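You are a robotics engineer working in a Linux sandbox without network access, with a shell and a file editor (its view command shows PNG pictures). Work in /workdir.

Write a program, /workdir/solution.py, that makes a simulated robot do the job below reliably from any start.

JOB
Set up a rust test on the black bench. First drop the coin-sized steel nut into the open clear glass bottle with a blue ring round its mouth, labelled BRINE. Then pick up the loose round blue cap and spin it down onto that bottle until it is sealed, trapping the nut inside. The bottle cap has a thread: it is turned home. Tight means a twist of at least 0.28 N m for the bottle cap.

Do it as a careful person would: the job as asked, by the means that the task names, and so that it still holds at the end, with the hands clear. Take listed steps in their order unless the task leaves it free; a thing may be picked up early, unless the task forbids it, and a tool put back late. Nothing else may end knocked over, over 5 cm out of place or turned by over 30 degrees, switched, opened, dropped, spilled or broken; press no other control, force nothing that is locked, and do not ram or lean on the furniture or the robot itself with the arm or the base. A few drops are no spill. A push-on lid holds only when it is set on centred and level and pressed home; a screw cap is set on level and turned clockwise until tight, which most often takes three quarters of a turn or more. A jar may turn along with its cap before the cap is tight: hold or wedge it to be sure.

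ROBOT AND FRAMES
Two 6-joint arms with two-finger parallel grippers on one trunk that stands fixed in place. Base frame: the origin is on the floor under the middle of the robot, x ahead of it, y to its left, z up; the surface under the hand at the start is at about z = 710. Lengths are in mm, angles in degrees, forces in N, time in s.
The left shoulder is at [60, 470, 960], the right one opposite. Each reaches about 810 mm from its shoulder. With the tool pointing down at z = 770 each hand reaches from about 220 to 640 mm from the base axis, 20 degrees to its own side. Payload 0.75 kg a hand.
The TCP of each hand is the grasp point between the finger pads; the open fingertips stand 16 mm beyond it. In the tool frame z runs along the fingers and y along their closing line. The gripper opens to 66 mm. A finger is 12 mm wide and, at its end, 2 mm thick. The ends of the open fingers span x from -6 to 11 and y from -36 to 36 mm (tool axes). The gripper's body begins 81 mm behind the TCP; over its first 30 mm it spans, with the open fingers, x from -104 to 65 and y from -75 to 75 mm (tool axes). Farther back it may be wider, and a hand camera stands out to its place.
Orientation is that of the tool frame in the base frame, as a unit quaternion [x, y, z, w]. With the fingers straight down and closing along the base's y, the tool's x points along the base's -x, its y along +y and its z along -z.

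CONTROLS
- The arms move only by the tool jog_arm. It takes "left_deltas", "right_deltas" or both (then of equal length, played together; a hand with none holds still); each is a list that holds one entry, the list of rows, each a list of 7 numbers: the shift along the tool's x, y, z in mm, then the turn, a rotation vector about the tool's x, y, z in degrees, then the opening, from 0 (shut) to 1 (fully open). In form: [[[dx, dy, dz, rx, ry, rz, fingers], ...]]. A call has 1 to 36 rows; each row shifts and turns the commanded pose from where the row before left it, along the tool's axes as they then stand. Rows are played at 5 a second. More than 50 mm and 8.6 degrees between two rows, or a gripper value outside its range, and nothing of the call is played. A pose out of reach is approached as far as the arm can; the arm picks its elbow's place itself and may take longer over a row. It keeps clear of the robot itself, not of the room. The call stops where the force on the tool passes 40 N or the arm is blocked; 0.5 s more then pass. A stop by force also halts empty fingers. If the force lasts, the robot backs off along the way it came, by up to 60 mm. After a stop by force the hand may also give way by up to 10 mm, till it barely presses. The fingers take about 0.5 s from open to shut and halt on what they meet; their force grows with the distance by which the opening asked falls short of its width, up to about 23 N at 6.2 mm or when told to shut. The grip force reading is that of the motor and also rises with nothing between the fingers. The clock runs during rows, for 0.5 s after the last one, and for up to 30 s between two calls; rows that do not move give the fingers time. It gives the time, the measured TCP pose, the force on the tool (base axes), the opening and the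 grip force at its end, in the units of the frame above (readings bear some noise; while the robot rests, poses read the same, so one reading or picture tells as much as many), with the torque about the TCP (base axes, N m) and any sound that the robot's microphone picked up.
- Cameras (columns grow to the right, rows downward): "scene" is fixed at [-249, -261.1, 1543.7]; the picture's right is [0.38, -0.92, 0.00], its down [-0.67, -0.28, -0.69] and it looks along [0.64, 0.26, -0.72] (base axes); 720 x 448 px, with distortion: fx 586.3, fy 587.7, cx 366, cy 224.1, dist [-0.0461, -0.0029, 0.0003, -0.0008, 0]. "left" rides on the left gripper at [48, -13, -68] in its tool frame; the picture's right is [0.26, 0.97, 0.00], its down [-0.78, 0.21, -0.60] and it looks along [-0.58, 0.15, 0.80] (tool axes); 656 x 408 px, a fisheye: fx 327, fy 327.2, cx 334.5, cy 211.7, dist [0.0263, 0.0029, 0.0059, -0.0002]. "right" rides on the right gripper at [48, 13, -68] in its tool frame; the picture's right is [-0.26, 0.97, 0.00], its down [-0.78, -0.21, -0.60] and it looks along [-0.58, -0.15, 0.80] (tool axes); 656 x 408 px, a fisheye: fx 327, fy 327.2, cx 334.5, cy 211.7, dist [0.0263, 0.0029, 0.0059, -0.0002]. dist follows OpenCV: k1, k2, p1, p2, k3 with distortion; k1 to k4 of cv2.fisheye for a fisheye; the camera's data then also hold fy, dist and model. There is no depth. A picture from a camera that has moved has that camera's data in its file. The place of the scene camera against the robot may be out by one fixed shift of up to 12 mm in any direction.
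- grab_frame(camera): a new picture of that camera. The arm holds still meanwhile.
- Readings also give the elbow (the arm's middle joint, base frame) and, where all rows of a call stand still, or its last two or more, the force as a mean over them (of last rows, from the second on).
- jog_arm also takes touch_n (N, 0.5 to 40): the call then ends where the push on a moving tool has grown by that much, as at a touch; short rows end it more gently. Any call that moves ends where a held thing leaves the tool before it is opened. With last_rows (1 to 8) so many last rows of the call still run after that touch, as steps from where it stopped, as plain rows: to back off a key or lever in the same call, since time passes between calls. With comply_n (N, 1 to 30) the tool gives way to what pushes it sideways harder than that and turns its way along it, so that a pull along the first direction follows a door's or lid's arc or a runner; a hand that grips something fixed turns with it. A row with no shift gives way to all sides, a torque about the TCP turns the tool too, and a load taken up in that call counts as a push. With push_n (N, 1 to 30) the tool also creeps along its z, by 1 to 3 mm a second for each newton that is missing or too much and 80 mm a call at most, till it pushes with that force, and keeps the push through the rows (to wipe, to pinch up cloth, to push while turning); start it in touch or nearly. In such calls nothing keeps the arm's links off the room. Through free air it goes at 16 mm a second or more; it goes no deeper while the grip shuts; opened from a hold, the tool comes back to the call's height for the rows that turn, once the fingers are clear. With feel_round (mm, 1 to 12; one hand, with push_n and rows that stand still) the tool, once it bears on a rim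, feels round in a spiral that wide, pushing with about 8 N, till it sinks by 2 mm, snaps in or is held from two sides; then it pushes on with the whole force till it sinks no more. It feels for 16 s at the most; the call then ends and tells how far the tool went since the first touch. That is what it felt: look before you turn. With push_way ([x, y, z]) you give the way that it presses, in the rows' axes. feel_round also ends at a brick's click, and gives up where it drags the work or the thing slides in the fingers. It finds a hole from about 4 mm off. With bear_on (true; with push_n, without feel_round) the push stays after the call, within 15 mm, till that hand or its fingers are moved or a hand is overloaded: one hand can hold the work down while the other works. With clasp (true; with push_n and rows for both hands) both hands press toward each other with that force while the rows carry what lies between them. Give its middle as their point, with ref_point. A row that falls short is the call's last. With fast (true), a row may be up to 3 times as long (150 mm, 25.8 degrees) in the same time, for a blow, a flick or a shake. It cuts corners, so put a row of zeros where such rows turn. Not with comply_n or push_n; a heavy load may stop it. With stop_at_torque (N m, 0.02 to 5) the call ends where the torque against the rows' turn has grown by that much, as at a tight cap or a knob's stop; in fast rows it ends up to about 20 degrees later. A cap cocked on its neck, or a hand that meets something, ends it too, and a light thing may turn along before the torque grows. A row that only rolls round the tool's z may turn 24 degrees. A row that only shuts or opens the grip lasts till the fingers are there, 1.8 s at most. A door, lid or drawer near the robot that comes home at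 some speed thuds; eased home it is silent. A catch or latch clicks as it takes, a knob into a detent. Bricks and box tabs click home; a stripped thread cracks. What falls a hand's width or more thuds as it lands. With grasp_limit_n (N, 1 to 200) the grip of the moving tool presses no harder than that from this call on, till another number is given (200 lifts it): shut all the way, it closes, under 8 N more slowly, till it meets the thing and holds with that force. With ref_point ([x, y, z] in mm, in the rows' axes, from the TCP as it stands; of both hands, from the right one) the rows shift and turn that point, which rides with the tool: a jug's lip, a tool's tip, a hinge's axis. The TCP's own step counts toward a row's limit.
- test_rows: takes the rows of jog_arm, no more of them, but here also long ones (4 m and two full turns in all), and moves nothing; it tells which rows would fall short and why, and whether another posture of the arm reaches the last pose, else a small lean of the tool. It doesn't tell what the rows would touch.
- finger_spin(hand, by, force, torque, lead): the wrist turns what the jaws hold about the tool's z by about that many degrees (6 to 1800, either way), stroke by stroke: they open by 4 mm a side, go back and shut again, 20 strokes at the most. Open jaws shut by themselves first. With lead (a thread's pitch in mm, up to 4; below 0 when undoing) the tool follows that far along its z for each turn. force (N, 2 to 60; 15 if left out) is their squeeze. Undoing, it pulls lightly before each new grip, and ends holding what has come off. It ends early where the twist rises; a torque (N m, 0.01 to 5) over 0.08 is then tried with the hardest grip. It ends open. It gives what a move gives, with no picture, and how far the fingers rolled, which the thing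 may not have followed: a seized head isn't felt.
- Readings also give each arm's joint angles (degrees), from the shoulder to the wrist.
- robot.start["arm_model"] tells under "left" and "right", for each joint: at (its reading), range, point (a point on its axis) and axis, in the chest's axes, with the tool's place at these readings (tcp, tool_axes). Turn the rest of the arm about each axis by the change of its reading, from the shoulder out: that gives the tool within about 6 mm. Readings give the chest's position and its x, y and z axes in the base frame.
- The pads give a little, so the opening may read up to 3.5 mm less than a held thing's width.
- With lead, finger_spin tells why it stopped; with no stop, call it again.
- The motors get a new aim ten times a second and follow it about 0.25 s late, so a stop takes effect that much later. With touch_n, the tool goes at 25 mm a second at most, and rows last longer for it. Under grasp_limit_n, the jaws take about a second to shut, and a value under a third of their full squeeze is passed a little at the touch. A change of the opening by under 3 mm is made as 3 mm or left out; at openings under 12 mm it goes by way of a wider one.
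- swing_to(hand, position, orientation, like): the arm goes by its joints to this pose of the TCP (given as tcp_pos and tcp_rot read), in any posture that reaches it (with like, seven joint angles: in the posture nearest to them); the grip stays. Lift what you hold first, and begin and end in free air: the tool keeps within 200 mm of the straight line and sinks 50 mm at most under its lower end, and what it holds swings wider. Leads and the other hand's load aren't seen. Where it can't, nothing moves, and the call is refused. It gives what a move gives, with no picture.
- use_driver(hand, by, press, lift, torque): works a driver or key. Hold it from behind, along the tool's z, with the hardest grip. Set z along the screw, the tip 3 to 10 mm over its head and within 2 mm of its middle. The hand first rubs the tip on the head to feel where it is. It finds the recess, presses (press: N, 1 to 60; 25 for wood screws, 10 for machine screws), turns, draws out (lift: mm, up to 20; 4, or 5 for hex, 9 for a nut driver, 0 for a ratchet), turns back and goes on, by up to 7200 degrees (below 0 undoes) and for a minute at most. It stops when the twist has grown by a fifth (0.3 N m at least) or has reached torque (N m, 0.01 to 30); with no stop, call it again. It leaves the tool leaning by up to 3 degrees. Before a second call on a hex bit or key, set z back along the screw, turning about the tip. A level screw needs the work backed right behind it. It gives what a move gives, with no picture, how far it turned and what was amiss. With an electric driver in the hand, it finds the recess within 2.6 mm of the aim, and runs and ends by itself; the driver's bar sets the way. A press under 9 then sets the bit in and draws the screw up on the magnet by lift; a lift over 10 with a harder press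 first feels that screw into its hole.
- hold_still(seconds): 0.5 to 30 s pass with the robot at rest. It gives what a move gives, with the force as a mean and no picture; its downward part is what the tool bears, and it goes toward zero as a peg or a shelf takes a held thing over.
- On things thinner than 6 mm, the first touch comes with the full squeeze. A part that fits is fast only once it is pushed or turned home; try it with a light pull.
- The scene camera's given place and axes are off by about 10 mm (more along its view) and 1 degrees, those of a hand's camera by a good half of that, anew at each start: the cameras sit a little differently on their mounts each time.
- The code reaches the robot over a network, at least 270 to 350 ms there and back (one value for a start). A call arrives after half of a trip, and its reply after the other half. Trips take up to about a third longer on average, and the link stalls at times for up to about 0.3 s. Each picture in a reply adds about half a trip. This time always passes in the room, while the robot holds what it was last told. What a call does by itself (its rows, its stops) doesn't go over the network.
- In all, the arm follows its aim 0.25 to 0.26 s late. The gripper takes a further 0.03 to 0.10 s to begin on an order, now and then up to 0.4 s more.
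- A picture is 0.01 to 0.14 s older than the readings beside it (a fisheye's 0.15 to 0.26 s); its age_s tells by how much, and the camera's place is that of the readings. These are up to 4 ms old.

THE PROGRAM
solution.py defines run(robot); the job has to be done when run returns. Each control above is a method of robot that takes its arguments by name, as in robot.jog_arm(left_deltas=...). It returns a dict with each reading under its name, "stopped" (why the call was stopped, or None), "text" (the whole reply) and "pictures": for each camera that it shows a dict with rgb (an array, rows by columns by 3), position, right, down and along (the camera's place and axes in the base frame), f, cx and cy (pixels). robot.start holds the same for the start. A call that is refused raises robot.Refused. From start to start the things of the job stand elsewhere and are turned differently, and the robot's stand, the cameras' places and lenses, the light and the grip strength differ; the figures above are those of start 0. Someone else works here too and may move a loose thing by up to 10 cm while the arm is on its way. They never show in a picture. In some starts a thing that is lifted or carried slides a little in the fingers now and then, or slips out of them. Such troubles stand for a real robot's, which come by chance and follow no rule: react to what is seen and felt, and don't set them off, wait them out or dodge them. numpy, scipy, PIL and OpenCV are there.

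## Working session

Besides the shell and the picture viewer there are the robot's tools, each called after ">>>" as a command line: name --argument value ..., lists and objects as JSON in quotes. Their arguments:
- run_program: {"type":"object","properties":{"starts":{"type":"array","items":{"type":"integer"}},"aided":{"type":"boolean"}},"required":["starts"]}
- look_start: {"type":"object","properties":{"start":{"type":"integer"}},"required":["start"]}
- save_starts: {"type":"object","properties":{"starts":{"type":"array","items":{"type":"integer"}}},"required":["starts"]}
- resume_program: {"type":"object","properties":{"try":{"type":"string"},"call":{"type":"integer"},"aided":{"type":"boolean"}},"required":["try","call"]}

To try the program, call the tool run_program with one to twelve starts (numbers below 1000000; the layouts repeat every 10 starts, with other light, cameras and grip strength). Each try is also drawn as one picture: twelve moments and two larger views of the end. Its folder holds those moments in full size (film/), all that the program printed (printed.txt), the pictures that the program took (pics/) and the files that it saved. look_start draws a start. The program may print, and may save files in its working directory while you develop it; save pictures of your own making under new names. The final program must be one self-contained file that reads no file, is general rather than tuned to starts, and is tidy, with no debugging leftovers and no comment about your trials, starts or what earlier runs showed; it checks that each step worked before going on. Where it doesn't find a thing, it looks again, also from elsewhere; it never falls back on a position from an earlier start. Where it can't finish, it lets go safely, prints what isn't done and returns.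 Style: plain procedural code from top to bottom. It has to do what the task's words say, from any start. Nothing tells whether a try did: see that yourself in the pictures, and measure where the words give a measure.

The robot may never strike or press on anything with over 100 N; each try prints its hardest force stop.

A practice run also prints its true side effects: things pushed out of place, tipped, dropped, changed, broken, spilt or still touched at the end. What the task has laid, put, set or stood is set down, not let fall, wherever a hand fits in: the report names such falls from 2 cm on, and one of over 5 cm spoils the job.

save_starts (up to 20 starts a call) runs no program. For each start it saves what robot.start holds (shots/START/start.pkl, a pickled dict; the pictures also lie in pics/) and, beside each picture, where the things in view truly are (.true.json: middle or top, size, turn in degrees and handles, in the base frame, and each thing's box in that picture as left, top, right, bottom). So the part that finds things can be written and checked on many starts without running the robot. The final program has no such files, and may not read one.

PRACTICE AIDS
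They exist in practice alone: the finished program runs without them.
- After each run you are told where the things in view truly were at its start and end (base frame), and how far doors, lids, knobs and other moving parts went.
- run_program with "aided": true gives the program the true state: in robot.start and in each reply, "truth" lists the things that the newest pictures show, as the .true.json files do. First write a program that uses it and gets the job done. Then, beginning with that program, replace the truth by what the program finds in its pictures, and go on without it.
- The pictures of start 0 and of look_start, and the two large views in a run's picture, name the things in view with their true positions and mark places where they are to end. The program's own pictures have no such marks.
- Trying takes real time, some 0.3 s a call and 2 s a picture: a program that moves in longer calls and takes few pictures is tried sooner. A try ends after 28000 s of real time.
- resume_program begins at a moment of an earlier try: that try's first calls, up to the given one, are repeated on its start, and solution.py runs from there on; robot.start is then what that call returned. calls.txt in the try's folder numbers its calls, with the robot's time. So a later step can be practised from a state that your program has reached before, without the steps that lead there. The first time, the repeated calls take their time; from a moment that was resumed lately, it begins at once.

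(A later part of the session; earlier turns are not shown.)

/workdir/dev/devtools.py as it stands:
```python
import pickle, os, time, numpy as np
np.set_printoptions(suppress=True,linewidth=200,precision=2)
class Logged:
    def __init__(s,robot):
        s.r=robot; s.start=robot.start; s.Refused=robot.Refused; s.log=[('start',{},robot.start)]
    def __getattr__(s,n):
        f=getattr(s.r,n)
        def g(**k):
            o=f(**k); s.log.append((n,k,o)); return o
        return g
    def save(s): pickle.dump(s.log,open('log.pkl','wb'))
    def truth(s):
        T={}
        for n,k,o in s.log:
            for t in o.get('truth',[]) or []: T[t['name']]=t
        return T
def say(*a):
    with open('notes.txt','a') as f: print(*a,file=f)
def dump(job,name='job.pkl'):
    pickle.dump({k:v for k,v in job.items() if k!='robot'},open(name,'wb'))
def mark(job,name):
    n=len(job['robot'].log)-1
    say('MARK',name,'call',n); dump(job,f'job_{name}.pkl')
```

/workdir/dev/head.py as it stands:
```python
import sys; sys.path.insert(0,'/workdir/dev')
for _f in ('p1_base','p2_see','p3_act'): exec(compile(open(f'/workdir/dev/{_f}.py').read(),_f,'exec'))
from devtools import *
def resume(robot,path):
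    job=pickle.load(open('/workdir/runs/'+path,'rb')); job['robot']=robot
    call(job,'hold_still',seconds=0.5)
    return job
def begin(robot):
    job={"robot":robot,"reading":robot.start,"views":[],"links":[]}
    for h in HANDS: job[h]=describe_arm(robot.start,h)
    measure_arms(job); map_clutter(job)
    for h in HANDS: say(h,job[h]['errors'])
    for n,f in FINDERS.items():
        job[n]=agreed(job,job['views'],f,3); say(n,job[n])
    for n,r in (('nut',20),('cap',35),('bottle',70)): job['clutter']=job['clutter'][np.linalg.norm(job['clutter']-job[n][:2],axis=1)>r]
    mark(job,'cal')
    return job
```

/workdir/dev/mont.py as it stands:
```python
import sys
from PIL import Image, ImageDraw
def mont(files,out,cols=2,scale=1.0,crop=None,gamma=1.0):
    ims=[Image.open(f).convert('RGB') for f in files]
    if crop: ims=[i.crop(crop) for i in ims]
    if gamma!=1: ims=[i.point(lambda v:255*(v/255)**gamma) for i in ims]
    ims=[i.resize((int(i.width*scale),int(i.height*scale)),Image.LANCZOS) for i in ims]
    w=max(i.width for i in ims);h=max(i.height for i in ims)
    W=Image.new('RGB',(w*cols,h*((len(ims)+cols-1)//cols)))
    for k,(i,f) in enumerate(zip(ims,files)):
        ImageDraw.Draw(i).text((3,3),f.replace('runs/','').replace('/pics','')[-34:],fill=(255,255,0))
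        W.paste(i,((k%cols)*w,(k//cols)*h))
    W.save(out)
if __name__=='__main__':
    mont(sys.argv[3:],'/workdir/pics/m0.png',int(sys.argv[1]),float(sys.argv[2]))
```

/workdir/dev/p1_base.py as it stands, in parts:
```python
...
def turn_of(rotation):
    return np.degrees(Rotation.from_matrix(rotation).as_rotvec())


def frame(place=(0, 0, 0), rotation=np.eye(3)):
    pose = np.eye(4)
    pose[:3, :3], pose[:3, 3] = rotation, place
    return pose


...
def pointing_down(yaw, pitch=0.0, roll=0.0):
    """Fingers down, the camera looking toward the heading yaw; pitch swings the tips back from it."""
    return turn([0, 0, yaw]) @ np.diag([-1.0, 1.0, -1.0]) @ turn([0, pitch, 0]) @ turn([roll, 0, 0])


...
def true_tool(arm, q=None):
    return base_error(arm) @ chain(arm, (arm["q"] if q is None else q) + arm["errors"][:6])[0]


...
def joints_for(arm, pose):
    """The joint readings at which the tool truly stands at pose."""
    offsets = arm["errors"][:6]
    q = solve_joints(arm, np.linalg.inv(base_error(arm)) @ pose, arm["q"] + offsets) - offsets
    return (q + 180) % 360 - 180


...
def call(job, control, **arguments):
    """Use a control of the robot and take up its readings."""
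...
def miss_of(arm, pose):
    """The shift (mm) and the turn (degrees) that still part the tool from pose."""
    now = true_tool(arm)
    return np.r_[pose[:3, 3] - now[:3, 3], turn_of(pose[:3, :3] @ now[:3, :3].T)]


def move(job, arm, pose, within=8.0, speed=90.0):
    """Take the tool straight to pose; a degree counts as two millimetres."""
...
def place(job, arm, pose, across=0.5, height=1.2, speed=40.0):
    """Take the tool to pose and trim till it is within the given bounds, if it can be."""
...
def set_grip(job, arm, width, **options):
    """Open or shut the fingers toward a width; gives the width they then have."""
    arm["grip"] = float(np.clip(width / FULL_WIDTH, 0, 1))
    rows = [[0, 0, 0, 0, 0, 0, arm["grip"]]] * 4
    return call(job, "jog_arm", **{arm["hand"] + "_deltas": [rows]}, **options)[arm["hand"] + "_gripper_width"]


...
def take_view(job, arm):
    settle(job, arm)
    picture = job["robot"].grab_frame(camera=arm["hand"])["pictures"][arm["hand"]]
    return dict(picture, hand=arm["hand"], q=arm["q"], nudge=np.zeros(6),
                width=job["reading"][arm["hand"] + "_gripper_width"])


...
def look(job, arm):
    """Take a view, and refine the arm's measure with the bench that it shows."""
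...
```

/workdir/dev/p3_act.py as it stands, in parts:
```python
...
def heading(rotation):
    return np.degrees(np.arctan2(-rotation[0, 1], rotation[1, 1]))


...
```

```bash
cd /workdir; ls runs/008_start1 runs/008_start1/pics | head -80; cat runs/008_start1/notes.txt; tail -15 runs/008_start1/calls.txt; cat shots/1/*left*.true.json 2>/dev/null | head -50; ls shots/1 shots/1/pics
```

```text
runs/008_start1:
calls.txt
film
film.png
job_cal.pkl
job_hover.pkl
log.pkl
notes.txt
pics
printed.txt
solution.py

runs/008_start1/pics:
000_left.json
000_left.png
000_right.json
000_right.png
000_scene.json
000_scene.png
006_left.json
006_left.png
010_left.json
010_left.png
014_left.json
014_left.png
020_left.json
020_left.png
024_left.json
024_left.png
028_left.json
028_left.png
033_left.json
033_left.png
037_left.json
037_left.png
041_left.json
041_left.png
044_left.json
044_left.png
048_left.json
048_left.png
052_left.json
052_left.png
057_right.json
057_right.png
061_right.json
061_right.png
065_right.json
065_right.png
075_right.json
075_right.png
079_right.json
079_right.png
082_right.json
082_right.png
086_right.json
086_right.png
089_right.json
089_right.png
095_right.json
095_right.png
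099_right.json
099_right.png
102_right.json
102_right.png
106_right.json
106_right.png
115_right.json
115_right.png
119_right.json
119_right.png
128_right.json
128_right.png
131_right.json
131_right.png
140_right.json
140_right.png
147_right.json
147_right.png
154_right.json
left [-1.    0.1  -0.23  2.47  0.36 -2.66  2.18  0.11 -0.9  -0.24  0.09 -0.8  -1.39 -4.   -0.1  -0.17  0.1 ]
right [ 0.26 -0.41  0.33 -0.43 -2.37 -0.38 -2.18 -0.11 -2.17  0.04  0.04 -1.74  2.51 -2.58  0.3   0.44 -0.05]
nut [ 321.39 -182.95  718.    -10.44]
cap [303.56 119.33 726.    -0.     0.    20.95  13.61]
bottle [261.01 -18.7  834.75  -0.    -0.    20.71   1.44]
MARK cal call 86
nut plan 0.09449955598308862 49.55789922855136 0
15.0 [ 321.37 -183.48  726.94] [ 321.07 -183.19  718.     -7.53]
ring [260.46 -18.94 834.75   0.     0.    20.61   1.49]
26.2 right_elbow: [149.0, -271.9, 1175.1]
right joints allow a turn about the tool's z of: [170.0, -180.0]
chest position: [-0.1, 0.0, 960.2]
chest axes: [[1.0, 0.0, 0.0], [0.0, 1.0, 0.0], [0.0, 0.0, 1.0]]
cap plan 21.64905688297239 300 0
39.9 [303.5  118.84 727.29] [303.37 119.64 726.    -0.    -0.    20.81  14.07]
ring None
MARK hover call 156
142 300.0 s grab_frame
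143 303.4 s jog_arm
144 305.6 s jog_arm
145 307.0 s hold_still
146 307.3 s grab_frame
147 309.9 s jog_arm
148 311.3 s hold_still
149 311.7 s grab_frame
150 314.9 s jog_arm
151 317.2 s jog_arm
152 321.0 s jog_arm
153 325.0 s jog_arm
154 327.2 s jog_arm
155 328.6 s hold_still
156 328.9 s grab_frame
shots/1:
pics
start.pkl

shots/1/pics:
000_left.json
000_left.png
000_left.true.json
000_right.json
000_right.png
000_right.true.json
000_scene.json
000_scene.png
000_scene.true.json
```

```bash
cd /workdir; cat > solution.py <<'EOF'
exec(open('/workdir/dev/head.py').read())
def tr(job,tag):
    robot=job['robot']
    r=job['reading']
    o=robot.grab_frame(camera='scene')
    T=[t for t in o['truth'] if 'cap' in t['name'] and 'water' not in t['name'] or 'BRINE' in t['name'] or 'bottle' in t['name']]
    say(tag,'tool',true_tool(job['left'])[:3,3],turn_of(true_tool(job['left'])[:3,:3]@pointing_down(0).T),'F',r['left_force'],'M',r['left_moment'],'w',r['left_gripper_width'],r['stopped'])
    for t in T: say('   ',{k:v for k,v in t.items() if k!='box'})
def run(robot):
    robot=Logged(robot)
    try:
        job=resume(robot,'008_start1/job_hover.pkl')
        arm=job['left']; b=job['bottle']
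        tr(job,'hover')
        place(job,arm,frame([*b[:2],MOUTH_Z+17.3+4],pointing_down(0)))
        look(job,arm); tr(job,'above')
        r=call(job,'jog_arm',left_deltas=[[[0,0,0,0,0,0,0]]*12],push_n=6); say(r['text'])
        look(job,arm); tr(job,'pushed')
        mark(job,'seated')
        r=call(job,'finger_spin',hand='left',by=720,lead=3,torque=0.4); say(r['text'])
        look(job,arm); tr(job,'spun')
    finally: robot.save()
EOF
```

```text
(no output)
```

>>> resume_program --try "008_start1" --call 156 --aided true

```text
start 1: the program ran to its end; ended at 411 s after 18 calls; force stops 0; side effects: none; picture: runs/009_start1/film.png
truly, at the start (base frame, mm): nut middle [317.0, -183.0, 714.0], turned 170.0 degrees; lab bottle middle [257.0, -18.0, 780.0], turned 13.0 degrees; conical flask middle [530.0, -70.0, 782.0], turned -90.0 degrees; bottle cap middle [300.0, 120.0, 718.0], turned -90.0 degrees; petri dish middle [500.0, -190.0, 717.0], turned -90.0 degrees; stirrer plate stir dial middle [573.0, 55.0, 760.0], turned to 0.0 degrees (shut 0.0, open 180.0); marker cap middle [476.0, 96.0, 718.0], turned -176.0 degrees; pad of report forms middle [490.0, -340.0, 714.0], turned -85.0 degrees; marker pen middle [471.0, 147.0, 719.0], turned -176.0 degrees; measuring cylinder middle [700.0, -90.0, 835.0], turned -90.0 degrees
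truly, at the end (base frame, mm): lab bottle middle [254.0, -17.0, 780.0], turned -19.0 degrees; bottle cap middle [254.0, -17.0, 847.0], turned 114.0 degrees; marker cap middle [476.0, 96.0, 718.0], turned -176.0 degrees; conical flask middle [530.0, -70.0, 782.0], turned -90.0 degrees; marker pen middle [471.0, 147.0, 719.0], turned -176.0 degrees; petri dish middle [500.0, -190.0, 717.0], turned -90.0 degrees; stirrer plate stir dial middle [573.0, 55.0, 760.0], turned to 0.0 degrees (shut 0.0, open 180.0); pad of report forms middle [490.0, -340.0, 714.0], turned -85.0 degrees; stirrer plate heat dial middle [573.0, 145.0, 760.0], turned to 270.0 degrees (shut 270.0, open 0.0); lab balance tare button middle [641.0, -350.0, 771.0], slid to -0.0 (shut 0.0, open 2.0); small lab beaker middle [561.0, 271.0, 748.0], turned -120.0 degrees; measuring cylinder middle [700.0, -90.0, 835.0], turned -90.0 degrees
truly, parts that move: stirrer plate stir dial turns from 0 (shut) to 180 (open) degrees: 0 at the start, 0 to 0 on the way, 0 at the end; first strip end turns from 0 (shut) to 90 (open) degrees: 0 at the start, 0 to 0 on the way, 0 at the end; second strip end turns from 0 (shut) to 90 (open) degrees: 0 at the start, 0 to 0 on the way, 0 at the end; stirrer plate heat dial turns from 270 (shut) to 0 (open) degrees: 270 at the start, 270 to 270 on the way, 270 at the end; third strip end turns from 0 (shut) to 90 (open) degrees: 0 at the start, 0 to 0 on the way, 0 at the end; lab balance tare button slides from 0 (shut) to 2 (open) mm: -0 at the start, -0 to -0 on the way, -0 at the end; lab balance side door slides from 0 (shut) to 108 (open) mm: 0 at the start, 0 to 0 on the way, 0 at the end
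```

```bash
cd /workdir; cat runs/009_start1/notes.txt; ls runs/009_start1/pics; python3 dev/mont.py 2 1 runs/009_start1/pics/*_left.png
```

```text
hover tool [260.88 -19.99 897.  ] [0.14 0.04 0.07] F [-5.5, 12.2, 0.9] M [0.0, -0.12, -0.01] w 39.5 None
    {'name': 'lab bottle', 'centre': [257.0, -18.0, 780.0], 'size': [70.0, 70.0, 140.0], 'yaw': 13.0, 'tilt': 0, 'foot_top_z': [710.0, 850.0]}
    {'name': 'bottle cap', 'centre': [258.0, -19.0, 887.0], 'size': [42.0, 42.0, 16.0], 'yaw': -26.0, 'tilt': 1, 'foot_top_z': [878.0, 895.0]}
    {'name': 'marker cap', 'centre': [476.0, 96.0, 718.0], 'size': [18.0, 20.0, 46.0], 'yaw': -176.0, 'tilt': 90, 'foot_top_z': [707.0, 729.0]}
above tool [261.13 -18.01 869.61] [ 0.16 -0.23 -0.09] F [1.0, -1.3, 3.8] M [0.21, -0.01, 0.0] w 39.5 None
    {'name': 'lab bottle', 'centre': [257.0, -18.0, 780.0], 'size': [70.0, 70.0, 140.0], 'yaw': 13.0, 'tilt': 0, 'foot_top_z': [710.0, 850.0]}
    {'name': 'bottle cap', 'centre': [258.0, -17.0, 859.0], 'size': [42.0, 42.0, 16.0], 'yaw': -26.0, 'tilt': 1, 'foot_top_z': [851.0, 867.0]}
    {'name': 'marker cap', 'centre': [476.0, 96.0, 718.0], 'size': [18.0, 20.0, 46.0], 'yaw': -176.0, 'tilt': 90, 'foot_top_z': [707.0, 729.0]}
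time_s: 345.6
left_tcp_pos: [258.6, -20.2, 866.8]
left_tcp_rot: [-0.009, 1.0, 0.003, 0.022]
left_force: [1.7, -5.8, 12.0]
left_mean force: [1.41, -3.52, 10.23]
left_moment: [0.19, 0.17, -0.1]
left_gripper_width: 39.5
left_grip_force: 29.2
left_joint angles: [68.9, 40.2, 0.0, 66.1, -2.5, 73.2, 70.6]
left_elbow: [146.1, 246.9, 1150.8]
right_tcp_pos: [294.8, -305.6, 1016.1]
right_tcp_rot: [0.008, 1.0, -0.003, -0.021]
right_force: [0.5, 0.0, -1.2]
right_mean force: [1.33, 0.67, -0.35]
right_moment: [-0.01, 0.0, -0.01]
right_gripper_width: 66.1
right_grip_force: 0.2
right_joint angles: [34.2, -11.5, 0.0, 111.1, 1.1, 82.6, 34.9]
right_elbow: [58.9, -471.2, 1265.9]
left joints allow a turn about the tool's z of: [240.0, -100.0]
chest position: [-0.2, 0.1, 960.2]
chest axes: [[1.0, 0.0, 0.0001], [0.0, 1.0, -0.0001], [-0.0001, 0.0001, 1.0]]
pushed tool [261.62 -19.52 867.99] [-0.42 -0.13  0.16] F [2.5, -4.1, 10.7] M [0.23, 0.21, -0.09] w 39.5 None
    {'name': 'lab bottle', 'centre': [257.0, -18.0, 780.0], 'size': [70.0, 70.0, 140.0], 'yaw': 13.0, 'tilt': 0, 'foot_top_z': [710.0, 850.0]}
    {'name': 'bottle cap', 'centre': [258.0, -18.0, 858.0], 'size': [42.0, 42.0, 16.0], 'yaw': -26.0, 'tilt': 1, 'foot_top_z': [849.0, 866.0]}
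    {'name': 'marker cap', 'centre': [476.0, 96.0, 718.0], 'size': [18.0, 20.0, 46.0], 'yaw': -176.0, 'tilt': 90, 'foot_top_z': [707.0, 729.0]}
MARK seated call 14
time_s: 408.1
left_tcp_pos: [259.3, -21.7, 833.5]
left_tcp_rot: [0.841, -0.54, 0.005, -0.036]
left_force: [-0.7, 0.2, 3.2]
left_mean force: [0.09, -2.85, 3.42]
left_moment: [-0.12, 0.01, 0.17]
left_gripper_width: 65.8
left_grip_force: 0.0
left_joint angles: [69.3, 44.8, 0.0, 64.3, -3.8, 72.8, -174.9]
left_elbow: [149.8, 233.1, 1131.0]
right_tcp_pos: [295.0, -305.9, 1016.6]
right_tcp_rot: [0.008, 1.0, -0.002, -0.02]
right_force: [0.2, 0.2, -0.6]
right_mean force: [0.4, 0.29, -0.05]
right_moment: [0.01, -0.01, 0.02]
right_gripper_width: 66.1
right_grip_force: 0.0
right_joint angles: [34.2, -11.6, 0.0, 111.1, 1.1, 82.6, 34.9]
right_elbow: [58.0, -470.9, 1266.0]
chest position: [-0.1, 0.0, 960.2]
chest axes: [[1.0, 0.0, 0.0], [0.0, 1.0, 0.0], [0.0, 0.0, 1.0]]
fingers rolled: 223.0
strokes: 5
spun tool [262.23 -20.87 834.39] [  1.2   -2.46 113.66] F [-0.3, -0.2, 2.3] M [-0.13, 0.03, 0.14] w 65.8 None
    {'name': 'lab bottle', 'centre': [254.0, -17.0, 780.0], 'size': [70.0, 70.0, 140.0], 'yaw': -19.0, 'tilt': 0, 'foot_top_z': [710.0, 850.0]}
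    {'name': 'bottle cap', 'centre': [254.0, -17.0, 847.0], 'size': [42.0, 42.0, 16.0], 'yaw': 114.0, 'tilt': 0, 'foot_top_z': [839.0, 855.0]}
    {'name': 'marker cap', 'centre': [476.0, 96.0, 718.0], 'size': [18.0, 20.0, 46.0], 'yaw': -176.0, 'tilt': 90, 'foot_top_z': [707.0, 729.0]}
187_left.json
187_left.png
189_scene.json
189_scene.png
196_left.json
196_left.png
197_scene.json
197_scene.png
200_left.json
200_left.png
201_scene.json
201_scene.png
205_left.json
205_left.png
206_scene.json
206_scene.png
```

View /workdir/pics/m0.png

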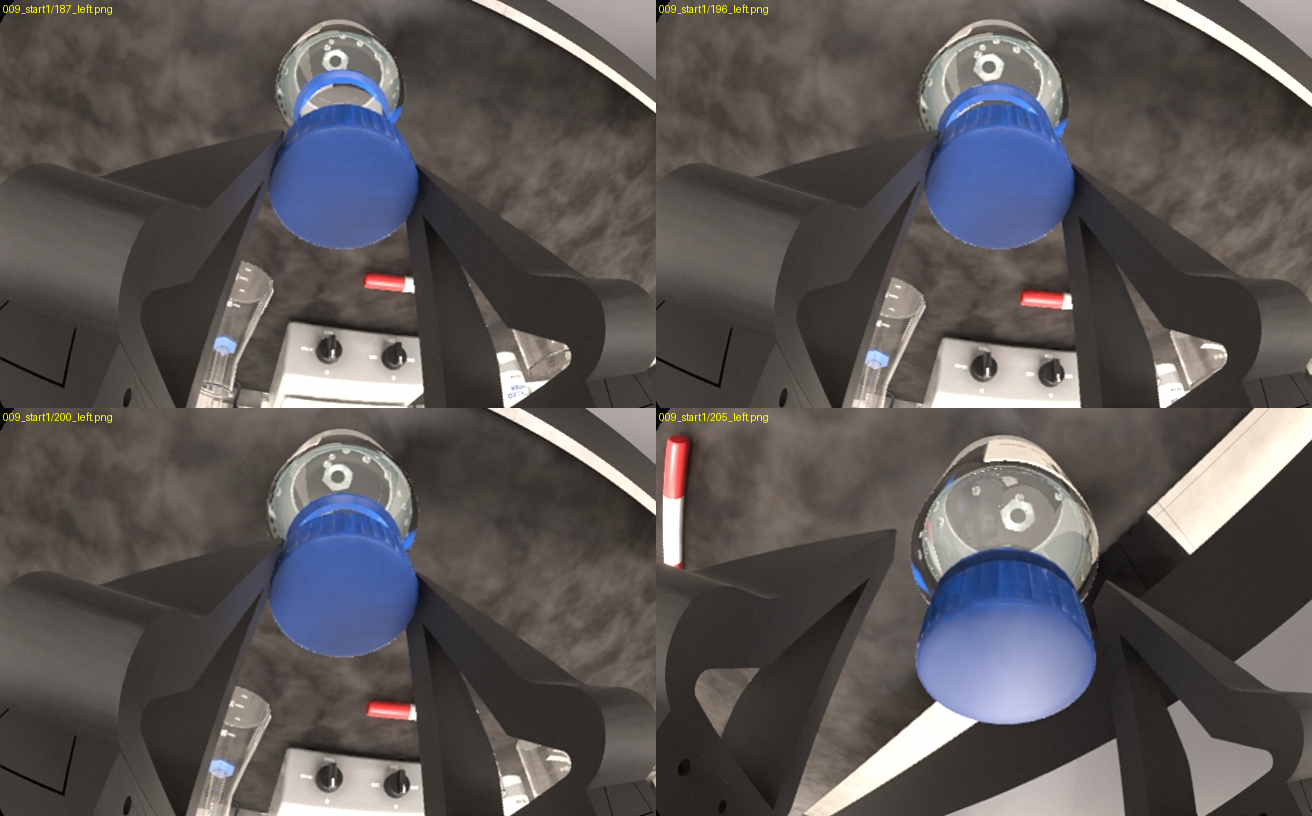

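```bash
cd /workdir; python3 -c "
import pickle
L=pickle.load(open('runs/009_start1/log.pkl','rb'))
for n,k,o in L:
    print(n,{a:b for a,b in k.items() if 'deltas' not in a},o.get('stopped'),o.get('left_tcp_pos'),o.get('time_s'))
    if n=='finger_spin': print([ (a,b) for a,b in o.items() if a not in('text','pictures','truth') and not a.startswith(('left','right'))])
"; tail -25 runs/009_start1/calls.txt
```

```text
start {} None [258.2, -20.3, 895.9] 328.9
hold_still {'seconds': 0.5} None [258.2, -20.5, 895.8] 330.4
grab_frame {'camera': 'scene'} None None None
jog_arm {} None [257.1, -19.1, 871.7] 333.3
jog_arm {} None [257.3, -19.0, 869.9] 334.8
jog_arm {} None [259.0, -18.9, 870.0] 336.2
jog_arm {} None [258.7, -18.7, 869.6] 337.6
jog_arm {} None [258.4, -18.6, 868.7] 339.0
hold_still {'seconds': 0.6} None [258.3, -18.5, 868.4] 340.4
grab_frame {'camera': 'left'} None None None
grab_frame {'camera': 'scene'} None None None
jog_arm {'push_n': 6} None [258.6, -20.2, 866.8] 345.6
hold_still {'seconds': 0.6} None [258.7, -20.0, 866.7] 346.9
grab_frame {'camera': 'left'} None None None
grab_frame {'camera': 'scene'} None None None
finger_spin {'hand': 'left', 'by': 720, 'lead': 3, 'torque': 0.4} None [259.3, -21.7, 833.5] 408.1
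[('stopped', None), ('time_s', 408.1), ('chest position', [-0.1, 0.0, 960.2]), ('chest axes', [[1.0, 0.0, 0.0], [0.0, 1.0, 0.0], [0.0, 0.0, 1.0]]), ('fingers rolled', 223.0), ('strokes', 5)]
hold_still {'seconds': 0.6} None [259.4, -21.4, 833.2] 409.6
grab_frame {'camera': 'left'} None None None
grab_frame {'camera': 'scene'} None None None
150 314.9 s jog_arm
151 317.2 s jog_arm
152 321.0 s jog_arm
153 325.0 s jog_arm
154 327.2 s jog_arm
155 328.6 s hold_still
156 328.9 s grab_frame
157 330.4 s hold_still
158 330.8 s grab_frame
159 333.3 s jog_arm
160 334.8 s jog_arm
161 336.2 s jog_arm
162 337.6 s jog_arm
163 339.0 s jog_arm
164 340.4 s hold_still
165 340.7 s grab_frame
166 342.2 s grab_frame
167 345.6 s jog_arm
168 346.9 s hold_still
169 347.3 s grab_frame
170 348.7 s grab_frame
171 408.1 s finger_spin
172 409.6 s hold_still
173 409.9 s grab_frame
174 410.9 s grab_frame
```

View /workdir/runs/009_start1/film.png

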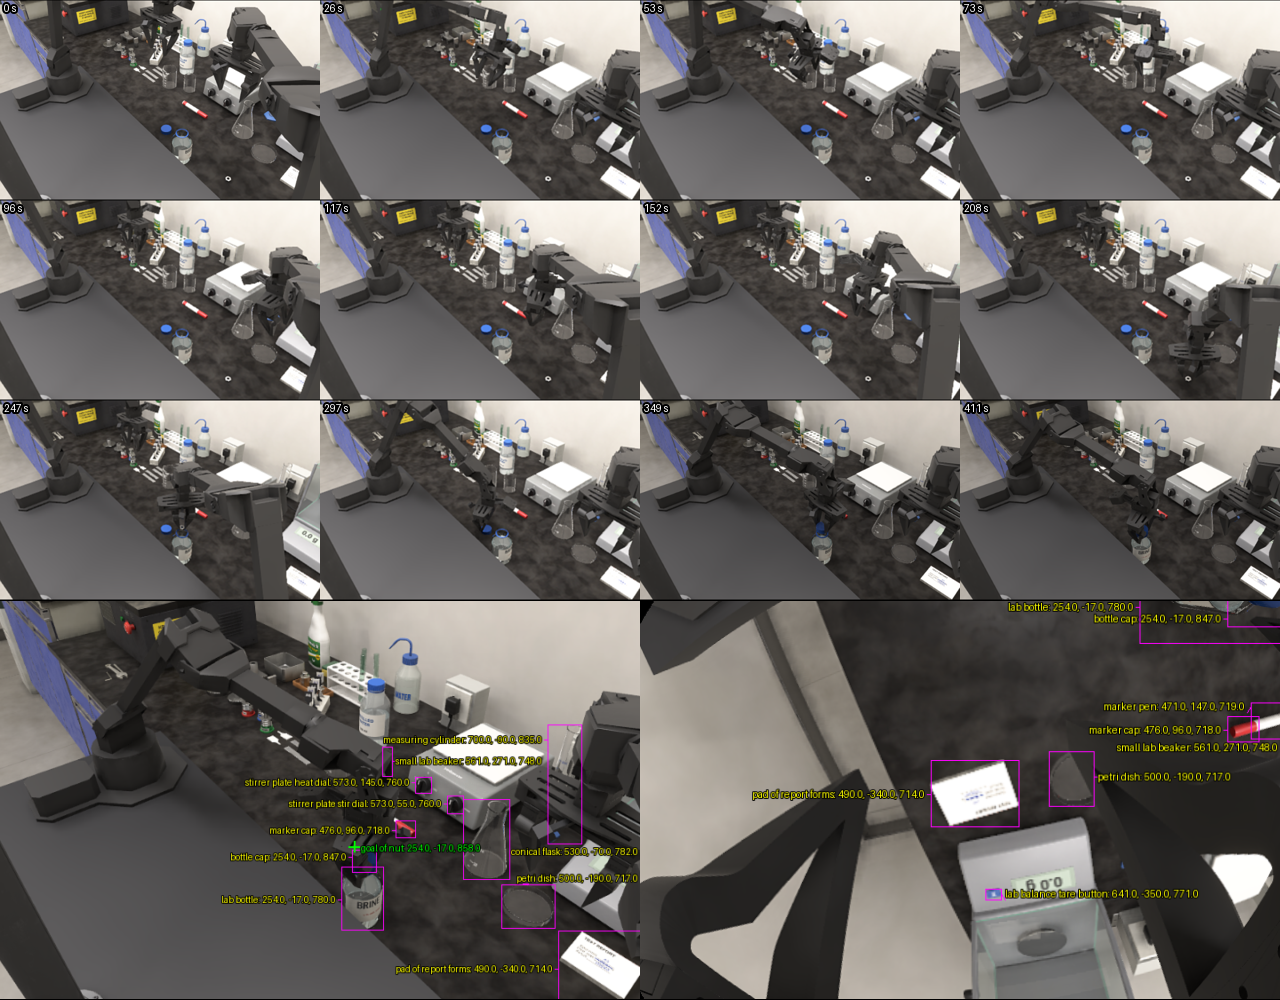

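```bash
cd /workdir; cat >> dev/head.py <<'EOF'
def tr(job,tag,hand='left',n=3):
    robot=job['robot']
    r=job['reading']; st=r['stopped']
    M=[r[hand+'_moment']]; F=[r[hand+'_force']]
    for i in range(n):
        q=call(job,'hold_still',seconds=0.5); M.append(q[hand+'_moment']); F.append(q[hand+'_mean force'])
    T={t['name']:t for t in robot.grab_frame(camera=hand)['truth']}
    c,b=T.get('bottle cap'),T.get('lab bottle')
    P=true_tool(job[hand])
    f=lambda t: t and (t['centre'],t['yaw'],t['tilt'],t['foot_top_z'])
    say(tag,'tool',P[:3,3],'hd %.1f'%heading(P[:3,:3]),'z',np.degrees(P[:2,2]),'F',np.mean(F,0),'Mz',np.array(M)[:,2],'w',r[hand+'_gripper_width'],st,'\n      cap',f(c),'bot',f(b))
EOF
cat > solution.py <<'EOF'
exec(open('/workdir/dev/head.py').read())
def run(robot):
    robot=Logged(robot)
    try:
        job=resume(robot,'009_start1/job_seated.pkl')
        arm=job['left']; b=job['bottle']
        tr(job,'seated')
        for i in range(7):
            r=call(job,'jog_arm',left_deltas=[[[0,0,0,0,0,10,0]]*3+[[0,0,0,0,0,0,0]]*2],push_n=5)
            tr(job,'roll%d'%i,n=1)
        set_grip(job,arm,52)
        tr(job,'open')
    finally: robot.save()
EOF
```

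```text
(no output)
```

>>> resume_program --try "009_start1" --call 170 --aided true

```text
start 1: the program ran to its end; ended at 386 s after 31 calls; force stops 0; side effects: none; picture: runs/010_start1/film.png
truly, at the start (base frame, mm): nut middle [317.0, -183.0, 714.0], turned 170.0 degrees; lab bottle middle [257.0, -18.0, 780.0], turned 13.0 degrees; conical flask middle [530.0, -70.0, 782.0], turned -90.0 degrees; bottle cap middle [300.0, 120.0, 718.0], turned -90.0 degrees; petri dish middle [500.0, -190.0, 717.0], turned -90.0 degrees; stirrer plate stir dial middle [573.0, 55.0, 760.0], turned to 0.0 degrees (shut 0.0, open 180.0); marker cap middle [476.0, 96.0, 718.0], turned -176.0 degrees; pad of report forms middle [490.0, -340.0, 714.0], turned -85.0 degrees; marker pen middle [471.0, 147.0, 719.0], turned -176.0 degrees; measuring cylinder middle [700.0, -90.0, 835.0], turned -90.0 degrees
truly, at the end (base frame, mm): lab bottle middle [259.0, -20.0, 780.0], turned 1.0 degrees; bottle cap middle [259.0, -20.0, 847.0], turned 125.0 degrees; marker cap middle [476.0, 96.0, 718.0], turned -176.0 degrees; conical flask middle [530.0, -70.0, 782.0], turned -90.0 degrees; marker pen middle [471.0, 147.0, 719.0], turned -176.0 degrees; petri dish middle [500.0, -190.0, 717.0], turned -90.0 degrees; stirrer plate stir dial middle [573.0, 55.0, 760.0], turned to 0.0 degrees (shut 0.0, open 180.0); pad of report forms middle [490.0, -340.0, 714.0], turned -85.0 degrees; stirrer plate heat dial middle [573.0, 145.0, 760.0], turned to 270.0 degrees (shut 270.0, open 0.0); lab balance tare button middle [641.0, -350.0, 771.0], slid to -0.0 (shut 0.0, open 2.0); small lab beaker middle [561.0, 271.0, 748.0], turned -120.0 degrees
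truly, parts that move: stirrer plate stir dial turns from 0 (shut) to 180 (open) degrees: 0 at the start, 0 to 0 on the way, 0 at the end; stirrer plate heat dial turns from 270 (shut) to 0 (open) degrees: 270 at the start, 270 to 270 on the way, 270 at the end; lab balance tare button slides from 0 (shut) to 2 (open) mm: -0 at the start, -0 to -0 on the way, -0 at the end
```

```bash
cd /workdir; cat runs/010_start1/notes.txt
```

```text
seated tool [261.53 -19.43 868.02] hd 0.3 z [ 0.02 -0.54] F [ 1.31 -3.12 11.12] Mz [-0.02 -0.03 -0.01 -0.02] w 39.5 None 
      cap ([258.0, -18.0, 858.0], -26.0, 1, [849.0, 866.0]) bot ([257.0, -18.0, 780.0], 13.0, 0, [710.0, 850.0])
roll0 tool [262.03 -18.95 858.79] hd -29.4 z [-0.04 -0.08] F [ 0.88 -3.38 10.93] Mz [0.1  0.07] w 39.5 None 
      cap ([258.0, -18.0, 849.0], -55.0, 1, [840.0, 857.0]) bot ([257.0, -17.0, 780.0], 13.0, 1, [710.0, 851.0])
roll1 tool [261.84 -19.14 858.39] hd -59.5 z [ 0.07 -0.3 ] F [-3.5   8.25  5.03] Mz [0.08 0.06] w 39.5 None 
      cap ([258.0, -18.0, 848.0], -85.0, 1, [840.0, 857.0]) bot ([258.0, -18.0, 780.0], 12.0, 1, [710.0, 851.0])
roll2 tool [263.49 -19.63 858.  ] hd -89.3 z [ 0.15 -0.79] F [ 1.29 -1.81  7.55] Mz [0.15 0.09] w 39.5 None 
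      cap ([260.0, -19.0, 848.0], -115.0, 0, [840.0, 856.0]) bot ([260.0, -19.0, 780.0], 5.0, 0, [710.0, 850.0])
roll3 tool [263.1  -19.93 857.7 ] hd -119.2 z [ 0.1  -0.77] F [-2.56  7.09  9.45] Mz [0.07 0.07] w 39.5 None 
      cap ([259.0, -19.0, 848.0], -145.0, 0, [839.0, 856.0]) bot ([260.0, -19.0, 780.0], 4.0, 0, [710.0, 850.0])
roll4 tool [262.5  -20.03 857.5 ] hd -149.0 z [ 0.12 -0.79] F [ 1.67 -3.51  9.89] Mz [0.15 0.11] w 39.5 None 
      cap ([259.0, -19.0, 847.0], -175.0, 0, [839.0, 856.0]) bot ([259.0, -19.0, 780.0], 3.0, 0, [710.0, 850.0])
roll5 tool [262.4  -20.04 857.11] hd -179.4 z [ 0.05 -0.75] F [-2.51  6.59  9.48] Mz [0.1 0.1] w 39.5 None 
      cap ([259.0, -19.0, 847.0], 155.0, 1, [839.0, 855.0]) bot ([259.0, -19.0, 780.0], 2.0, 0, [710.0, 851.0])
roll6 tool [262.91 -20.11 856.67] hd 150.7 z [ 0.29 -0.73] F [-2.56  6.13  7.98] Mz [0.09 0.07] w 39.5 None 
      cap ([259.0, -19.0, 847.0], 125.0, 1, [838.0, 855.0]) bot ([259.0, -19.0, 780.0], 1.0, 0, [710.0, 850.0])
open tool [262.37 -18.36 850.27] hd 150.3 z [-0.02 -0.08] F [ 0.18 -1.19  4.6 ] Mz [0.07 0.03 0.04 0.05] w 51.4 None 
      cap ([259.0, -20.0, 847.0], 125.0, 0, [839.0, 855.0]) bot ([259.0, -20.0, 780.0], 1.0, 0, [710.0, 850.0])
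```

```bash
cd /workdir; tail -3 runs/010_start1/calls.txt; cat > solution.py <<'EOF'
exec(open('/workdir/dev/head.py').read())
def run(robot):
    robot=Logged(robot)
    try:
        job=resume(robot,'009_start1/job_seated.pkl')
        arm=job['left']; b=np.array([263.,-20.7]); arm['grip']=52/66
        move(job,arm,frame([*b,880],pointing_down(150)))
        move(job,arm,frame([*b,880],pointing_down(-110)))
        move(job,arm,frame([*b,880],pointing_down(0)))
        move(job,arm,frame([*b,880],pointing_down(60)))
        place(job,arm,frame([*b,856.5],pointing_down(60)))
        look(job,arm)
        tr(job,'before')
        set_grip(job,arm,0)
        tr(job,'gripped')
        mark(job,'regrip')
        for i in range(14):
            r=call(job,'jog_arm',left_deltas=[[[0,0,0,0,0,6,0]]*3+[[0,0,0,0,0,0,0]]*2],push_n=5)
            tr(job,'roll%d'%i,n=1)
    finally: robot.save()
EOF
```

```text
199 384.2 s hold_still
200 385.5 s hold_still
201 385.8 s grab_frame
```

>>> resume_program --try "010_start1" --call 201 --aided true

```text
start 1: the program ran to its end; ended at 487 s after 68 calls; force stops 0; side effects: reagent/cap is still touched; picture: runs/011_start1/film.png
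truly, at the start (base frame, mm): nut middle [317.0, -183.0, 714.0], turned 170.0 degrees; lab bottle middle [257.0, -18.0, 780.0], turned 13.0 degrees; conical flask middle [530.0, -70.0, 782.0], turned -90.0 degrees; bottle cap middle [300.0, 120.0, 718.0], turned -90.0 degrees; petri dish middle [500.0, -190.0, 717.0], turned -90.0 degrees; stirrer plate stir dial middle [573.0, 55.0, 760.0], turned to 0.0 degrees (shut 0.0, open 180.0); marker cap middle [476.0, 96.0, 718.0], turned -176.0 degrees; pad of report forms middle [490.0, -340.0, 714.0], turned -85.0 degrees; marker pen middle [471.0, 147.0, 719.0], turned -176.0 degrees; measuring cylinder middle [700.0, -90.0, 835.0], turned -90.0 degrees
truly, at the end (base frame, mm): lab bottle middle [255.0, -29.0, 781.0], turned -171.0 degrees; bottle cap middle [258.0, -26.0, 847.0], turned -127.0 degrees; marker cap middle [476.0, 96.0, 718.0], turned -176.0 degrees; conical flask middle [530.0, -70.0, 782.0], turned -90.0 degrees; marker pen middle [471.0, 147.0, 719.0], turned -176.0 degrees; petri dish middle [500.0, -190.0, 717.0], turned -90.0 degrees; stirrer plate stir dial middle [573.0, 55.0, 760.0], turned to 0.0 degrees (shut 0.0, open 180.0); pad of report forms middle [490.0, -340.0, 714.0], turned -85.0 degrees; stirrer plate heat dial middle [573.0, 145.0, 760.0], turned to 270.0 degrees (shut 270.0, open 0.0); lab balance tare button middle [641.0, -350.0, 771.0], slid to -0.0 (shut 0.0, open 2.0); small lab beaker middle [561.0, 271.0, 748.0], turned -120.0 degrees
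truly, parts that move: stirrer plate stir dial turns from 0 (shut) to 180 (open) degrees: 0 at the start, 0 to 0 on the way, 0 at the end; stirrer plate heat dial turns from 270 (shut) to 0 (open) degrees: 270 at the start, 270 to 270 on the way, 270 at the end; lab balance tare button slides from 0 (shut) to 2 (open) mm: -0 at the start, -0 to -0 on the way, -0 at the end
```

```bash
cd /workdir; cat runs/011_start1/notes.txt
```

```text
before tool [263.37 -21.51 858.11] hd 60.4 z [-0.01 -0.17] F [ 1.97 -5.36 -2.15] Mz [-0.01  0.   -0.01  0.01] w 51.4 None 
      cap ([259.0, -21.0, 847.0], 124.0, 0, [839.0, 855.0]) bot ([259.0, -21.0, 780.0], 0.0, 0, [710.0, 850.0])
gripped tool [263.39 -21.81 858.32] hd 60.5 z [-0.05 -0.33] F [  3.7  -10.63  -0.14] Mz [0.02 0.02 0.01 0.02] w 40.6 None 
      cap ([259.0, -21.0, 847.0], 124.0, 0, [839.0, 855.0]) bot ([259.0, -21.0, 780.0], 0.0, 0, [710.0, 850.0])
MARK regrip call 26
roll0 tool [263.67 -24.19 858.04] hd 42.7 z [ 0.21 -1.11] F [ 2.88 -9.95 12.  ] Mz [0.07 0.11] w 40.6 None 
      cap ([259.0, -24.0, 846.0], 106.0, 0, [838.0, 855.0]) bot ([259.0, -24.0, 780.0], -8.0, 0, [710.0, 850.0])
roll1 tool [263.49 -24.8  857.86] hd 24.4 z [ 0.13 -1.41] F [ 1.96 -7.27  9.16] Mz [0.07 0.06] w 40.6 None 
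      cap ([259.0, -24.0, 846.0], 88.0, 1, [838.0, 855.0]) bot ([259.0, -24.0, 780.0], -10.0, 0, [710.0, 850.0])
roll2 tool [263.8  -24.79 857.76] hd 6.7 z [ 0.24 -1.53] F [ 3.61 -9.93 10.23] Mz [0.17 0.14] w 40.6 None 
      cap ([259.0, -24.0, 846.0], 70.0, 1, [838.0, 855.0]) bot ([259.0, -24.0, 780.0], -10.0, 0, [710.0, 850.0])
roll3 tool [264.11 -24.48 857.64] hd -11.5 z [ 0.37 -1.61] F [-3.92  6.06  4.08] Mz [0.07 0.09] w 40.6 None 
      cap ([259.0, -24.0, 846.0], 51.0, 1, [838.0, 855.0]) bot ([259.0, -24.0, 780.0], -10.0, 1, [710.0, 851.0])
roll4 tool [264.43 -25.47 857.53] hd -29.2 z [ 0.52 -1.84] F [-0.97 -0.56 11.53] Mz [0.18 0.19] w 40.6 None 
      cap ([260.0, -24.0, 846.0], 33.0, 1, [838.0, 854.0]) bot ([259.0, -24.0, 780.0], -14.0, 0, [710.0, 851.0])
roll5 tool [265.58 -26.73 857.01] hd -46.8 z [ 0.86 -2.22] F [  4.67 -13.46  11.47] Mz [0.22 0.17] w 40.6 None 
      cap ([261.0, -26.0, 846.0], 15.0, 0, [838.0, 854.0]) bot ([261.0, -25.0, 780.0], -30.0, 0, [710.0, 850.0])
roll6 tool [262.54 -29.28 857.41] hd -65.3 z [ 0.4  -2.85] F [-2.62  3.06  9.14] Mz [0.13 0.03] w 40.6 None 
      cap ([258.0, -28.0, 846.0], -4.0, 1, [838.0, 854.0]) bot ([259.0, -28.0, 780.0], -49.0, 0, [710.0, 850.0])
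roll7 tool [260.77 -30.81 857.78] hd -83.1 z [ 0.06 -3.09] F [-1.44 -3.39 10.54] Mz [0.14 0.09] w 40.6 None 
      cap ([257.0, -30.0, 846.0], -21.0, 1, [838.0, 855.0]) bot ([258.0, -30.0, 780.0], -66.0, 1, [710.0, 851.0])
roll8 tool [259.46 -30.83 857.69] hd -101.1 z [-0.04 -3.05] F [-5.24  3.88  8.34] Mz [0.12 0.17] w 40.6 None 
      cap ([255.0, -30.0, 846.0], -38.0, 2, [838.0, 855.0]) bot ([256.0, -31.0, 781.0], -83.0, 1, [709.0, 852.0])
roll9 tool [258.01 -29.64 857.79] hd -119.4 z [-0.23 -2.59] F [-7.79 10.46  5.55] Mz [0.15 0.11] w 40.6 None 
      cap ([254.0, -29.0, 846.0], -56.0, 2, [838.0, 855.0]) bot ([255.0, -31.0, 781.0], -101.0, 2, [709.0, 852.0])
roll10 tool [258.11 -29.44 857.98] hd -137.5 z [-0.13 -2.62] F [-2.08 -4.08 11.46] Mz [0.17 0.19] w 40.6 None 
      cap ([255.0, -28.0, 847.0], -74.0, 3, [838.0, 856.0]) bot ([255.0, -31.0, 781.0], -118.0, 2, [709.0, 853.0])
roll11 tool [258.58 -28.63 857.86] hd -155.5 z [-0.12 -2.28] F [-6.01  5.87  7.88] Mz [0.23 0.18] w 40.6 None 
      cap ([255.0, -28.0, 847.0], -92.0, 3, [838.0, 856.0]) bot ([254.0, -31.0, 781.0], -136.0, 3, [709.0, 853.0])
roll12 tool [259.77 -27.61 857.52] hd -173.6 z [ 0.06 -2.11] F [-3.23  0.48 10.79] Mz [0.14 0.2 ] w 40.6 None 
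      cap ([256.0, -27.0, 847.0], -110.0, 3, [838.0, 856.0]) bot ([255.0, -30.0, 781.0], -154.0, 3, [709.0, 853.0])
roll13 tool [260.86 -26.99 857.69] hd 168.7 z [ 0.23 -2.04] F [-5.44  7.01  9.36] Mz [0.12 0.15] w 40.6 None 
      cap ([257.0, -26.0, 847.0], -127.0, 3, [838.0, 856.0]) bot ([255.0, -29.0, 781.0], -171.0, 3, [709.0, 853.0])
```

```bash
cd /workdir; ls runs/011_start1/film; python3 - <<'EOF'
import pickle,numpy as np
np.set_printoptions(suppress=True,precision=1,linewidth=200)
s=pickle.load(open('shots/1/start.pkl','rb'))
for h in ('left','right'):
    m=s['arm_model'][h]
    for k,v in m.items(): print(h,k,np.array(v).tolist())
EOF
python3 dev/mont.py 2 1 $(ls runs/011_start1/film/* | sed -n '5p;8p;9p;12p')
```

```text
00_347s.png
01_367s.png
02_367s.png
03_388s.png
04_409s.png
05_409s.png
06_430s.png
07_430s.png
08_453s.png
09_478s.png
10_478s.png
11_487s.png
left at [59.91, 12.51, 0.0, 68.79, 0.02, 99.39, 59.81]
left range [[-175.0, 175.0], [-104.0, 70.0], [0.0, 0.0], [2.0, 178.0], [-175.0, 175.0], [-105.0, 126.0], [-175.0, 175.0]]
left point [[60.0, 470.0, -48.0], [60.0, 470.0, 0.0], [60.0, 470.0, 0.0], [121.7, 363.5, 280.0], [220.8, 192.4, 310.2], [270.4, 106.9, 325.3], [269.7, 108.0, 220.6]]
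left axis [[0.0, 0.0, -1.0], [0.8653, 0.5013, 0.0], [0.0, 0.0, 0.0], [0.8653, 0.5013, 0.0], [-0.4955, 0.8553, -0.1512], [0.8653, 0.5013, -0.0004], [0.0064, -0.0104, 0.9999]]
left slides [False, False, False, False, False, False, False]
left tcp [269.2, 108.9, 125.6]
left tool_axes [[-1.0, 0.001, 0.0056], [0.0011, 0.9999, 0.0104], [-0.0056, 0.0104, -0.9999]]
right at [51.38, 13.92, 0.0, 76.35, 0.01, 90.49, 51.28]
right range [[-175.0, 175.0], [-104.0, 70.0], [0.0, 0.0], [2.0, 178.0], [-175.0, 175.0], [-105.0, 126.0], [-175.0, 175.0]]
right point [[60.0, -470.0, -48.1], [60.0, -470.0, 0.0], [60.0, -470.0, 0.0], [141.1, -368.4, 276.9], [265.9, -212.2, 275.9], [328.4, -134.0, 275.4], [327.5, -135.1, 170.7]]
right axis [[0.0, 0.0, 1.0], [-0.7813, 0.6241, 0.0], [0.0, 0.0, 0.0], [-0.7813, 0.6241, 0.0], [0.6241, 0.7813, -0.0048], [-0.7813, 0.6241, 0.0002], [-0.0084, -0.0102, -0.9999]]
right slides [False, False, False, False, False, False, False]
right tcp [326.7, -136.1, 75.7]
right tool_axes [[-1.0, -0.0009, 0.0076], [-0.001, 0.9999, -0.0102], [-0.0076, -0.0102, -0.9999]]
```

View /workdir/pics/m0.png

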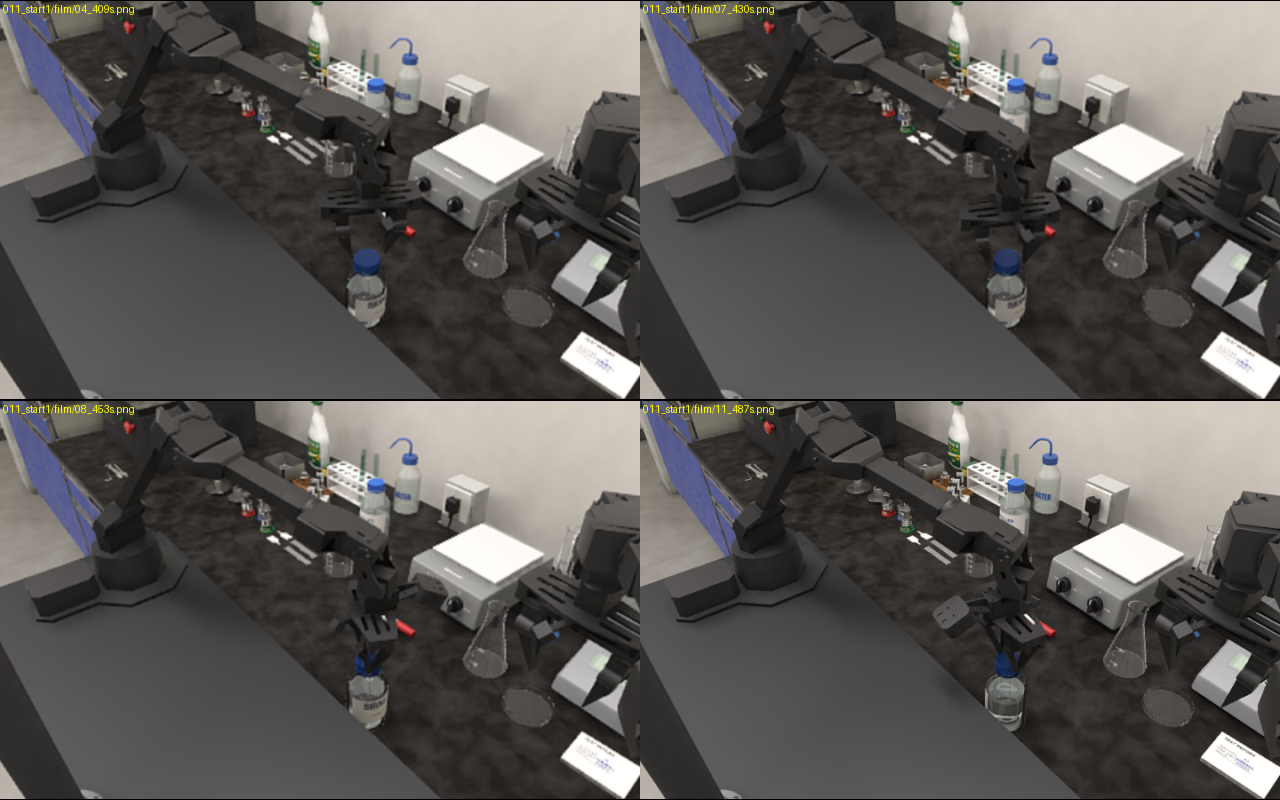

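```bash
cd /workdir; cat > solution.py <<'EOF'
exec(open('/workdir/dev/head.py').read())
def run(robot):
    robot=Logged(robot)
    try:
        job=resume(robot,'011_start1/job_regrip.pkl')
        arm=job['right']; b=np.array([263.,-21.7])
        V=[]
        for back,z,yaw,pitch in ((230,930,45,0),(200,930,45,-25),(170,900,50,-50),(130,870,60,-70),(100,840,75,-85)):
            d=np.array([np.cos(np.radians(70)),np.sin(np.radians(70))]) if pitch>-60 else np.array([np.cos(np.radians(yaw)),np.sin(np.radians(yaw))])
            P=frame([*(b-d*back+[60,0]*np.array(pitch>-60)),z],pointing_down(yaw+20*(pitch>-60),pitch))
            say(joints_for(arm,P))
            move(job,arm,P)
            say(arm['q'],job['reading']['stopped'],miss_of(arm,P))
            V.append(take_view(job,arm)); robot.grab_frame(camera='scene')
        job['V']=V
        take_view(job,job['left'])
        mark(job,'side')
    finally: robot.save()
EOF
```

```text
(no output)
```

>>> resume_program --try "011_start1" --call 227 --aided true

```text
start 1: the program crashed; ended at 490 s after 28 calls; force stops 0; side effects: reagent/cap is still touched; picture: runs/012_start1/film.png
truly, at the start (base frame, mm): nut middle [317.0, -183.0, 714.0], turned 170.0 degrees; lab bottle middle [257.0, -18.0, 780.0], turned 13.0 degrees; conical flask middle [530.0, -70.0, 782.0], turned -90.0 degrees; bottle cap middle [300.0, 120.0, 718.0], turned -90.0 degrees; petri dish middle [500.0, -190.0, 717.0], turned -90.0 degrees; stirrer plate stir dial middle [573.0, 55.0, 760.0], turned to 0.0 degrees (shut 0.0, open 180.0); marker cap middle [476.0, 96.0, 718.0], turned -176.0 degrees; pad of report forms middle [490.0, -340.0, 714.0], turned -85.0 degrees; marker pen middle [471.0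, 147.0, 719.0], turned -176.0 degrees; measuring cylinder middle [700.0, -90.0, 835.0], turned -90.0 degrees
truly, at the end (base frame, mm): lab bottle middle [259.0, -21.0, 780.0], turned 1.0 degrees; bottle cap middle [259.0, -21.0, 847.0], turned 124.0 degrees; marker cap middle [476.0, 96.0, 718.0], turned -176.0 degrees; conical flask middle [530.0, -70.0, 782.0], turned -90.0 degrees; marker pen middle [471.0, 147.0, 719.0], turned -176.0 degrees; petri dish middle [500.0, -190.0, 717.0], turned -90.0 degrees; stirrer plate stir dial middle [573.0, 55.0, 760.0], turned to 0.0 degrees (shut 0.0, open 180.0); stirrer plate heat dial middle [573.0, 145.0, 760.0], turned to 270.0 degrees (shut 270.0, open 0.0); pad of report forms middle [490.0, -340.0, 714.0], turned -85.0 degrees; small lab beaker middle [561.0, 271.0, 748.0], turned -120.0 degrees; measuring cylinder middle [700.0, -90.0, 835.0], turned -90.0 degrees
truly, parts that move: stirrer plate stir dial turns from 0 (shut) to 180 (open) degrees: 0 at the start, 0 to 0 on the way, 0 at the end; stirrer plate heat dial turns from 270 (shut) to 0 (open) degrees: 270 at the start, 270 to 270 on the way, 270 at the end; lab balance tare button slides from 0 (shut) to 2 (open) mm: -0 at the start, -0 to -0 on the way, -0 at the end
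Traceback (most recent call last):
  File "solution.py", line 12, in run
    move(job,arm,P)
    ~~~~^^^^^^^^^^^
  File "p1_base", line 230, in move
<run_path>.Unfinished: the right arm did not get where it had to go
```

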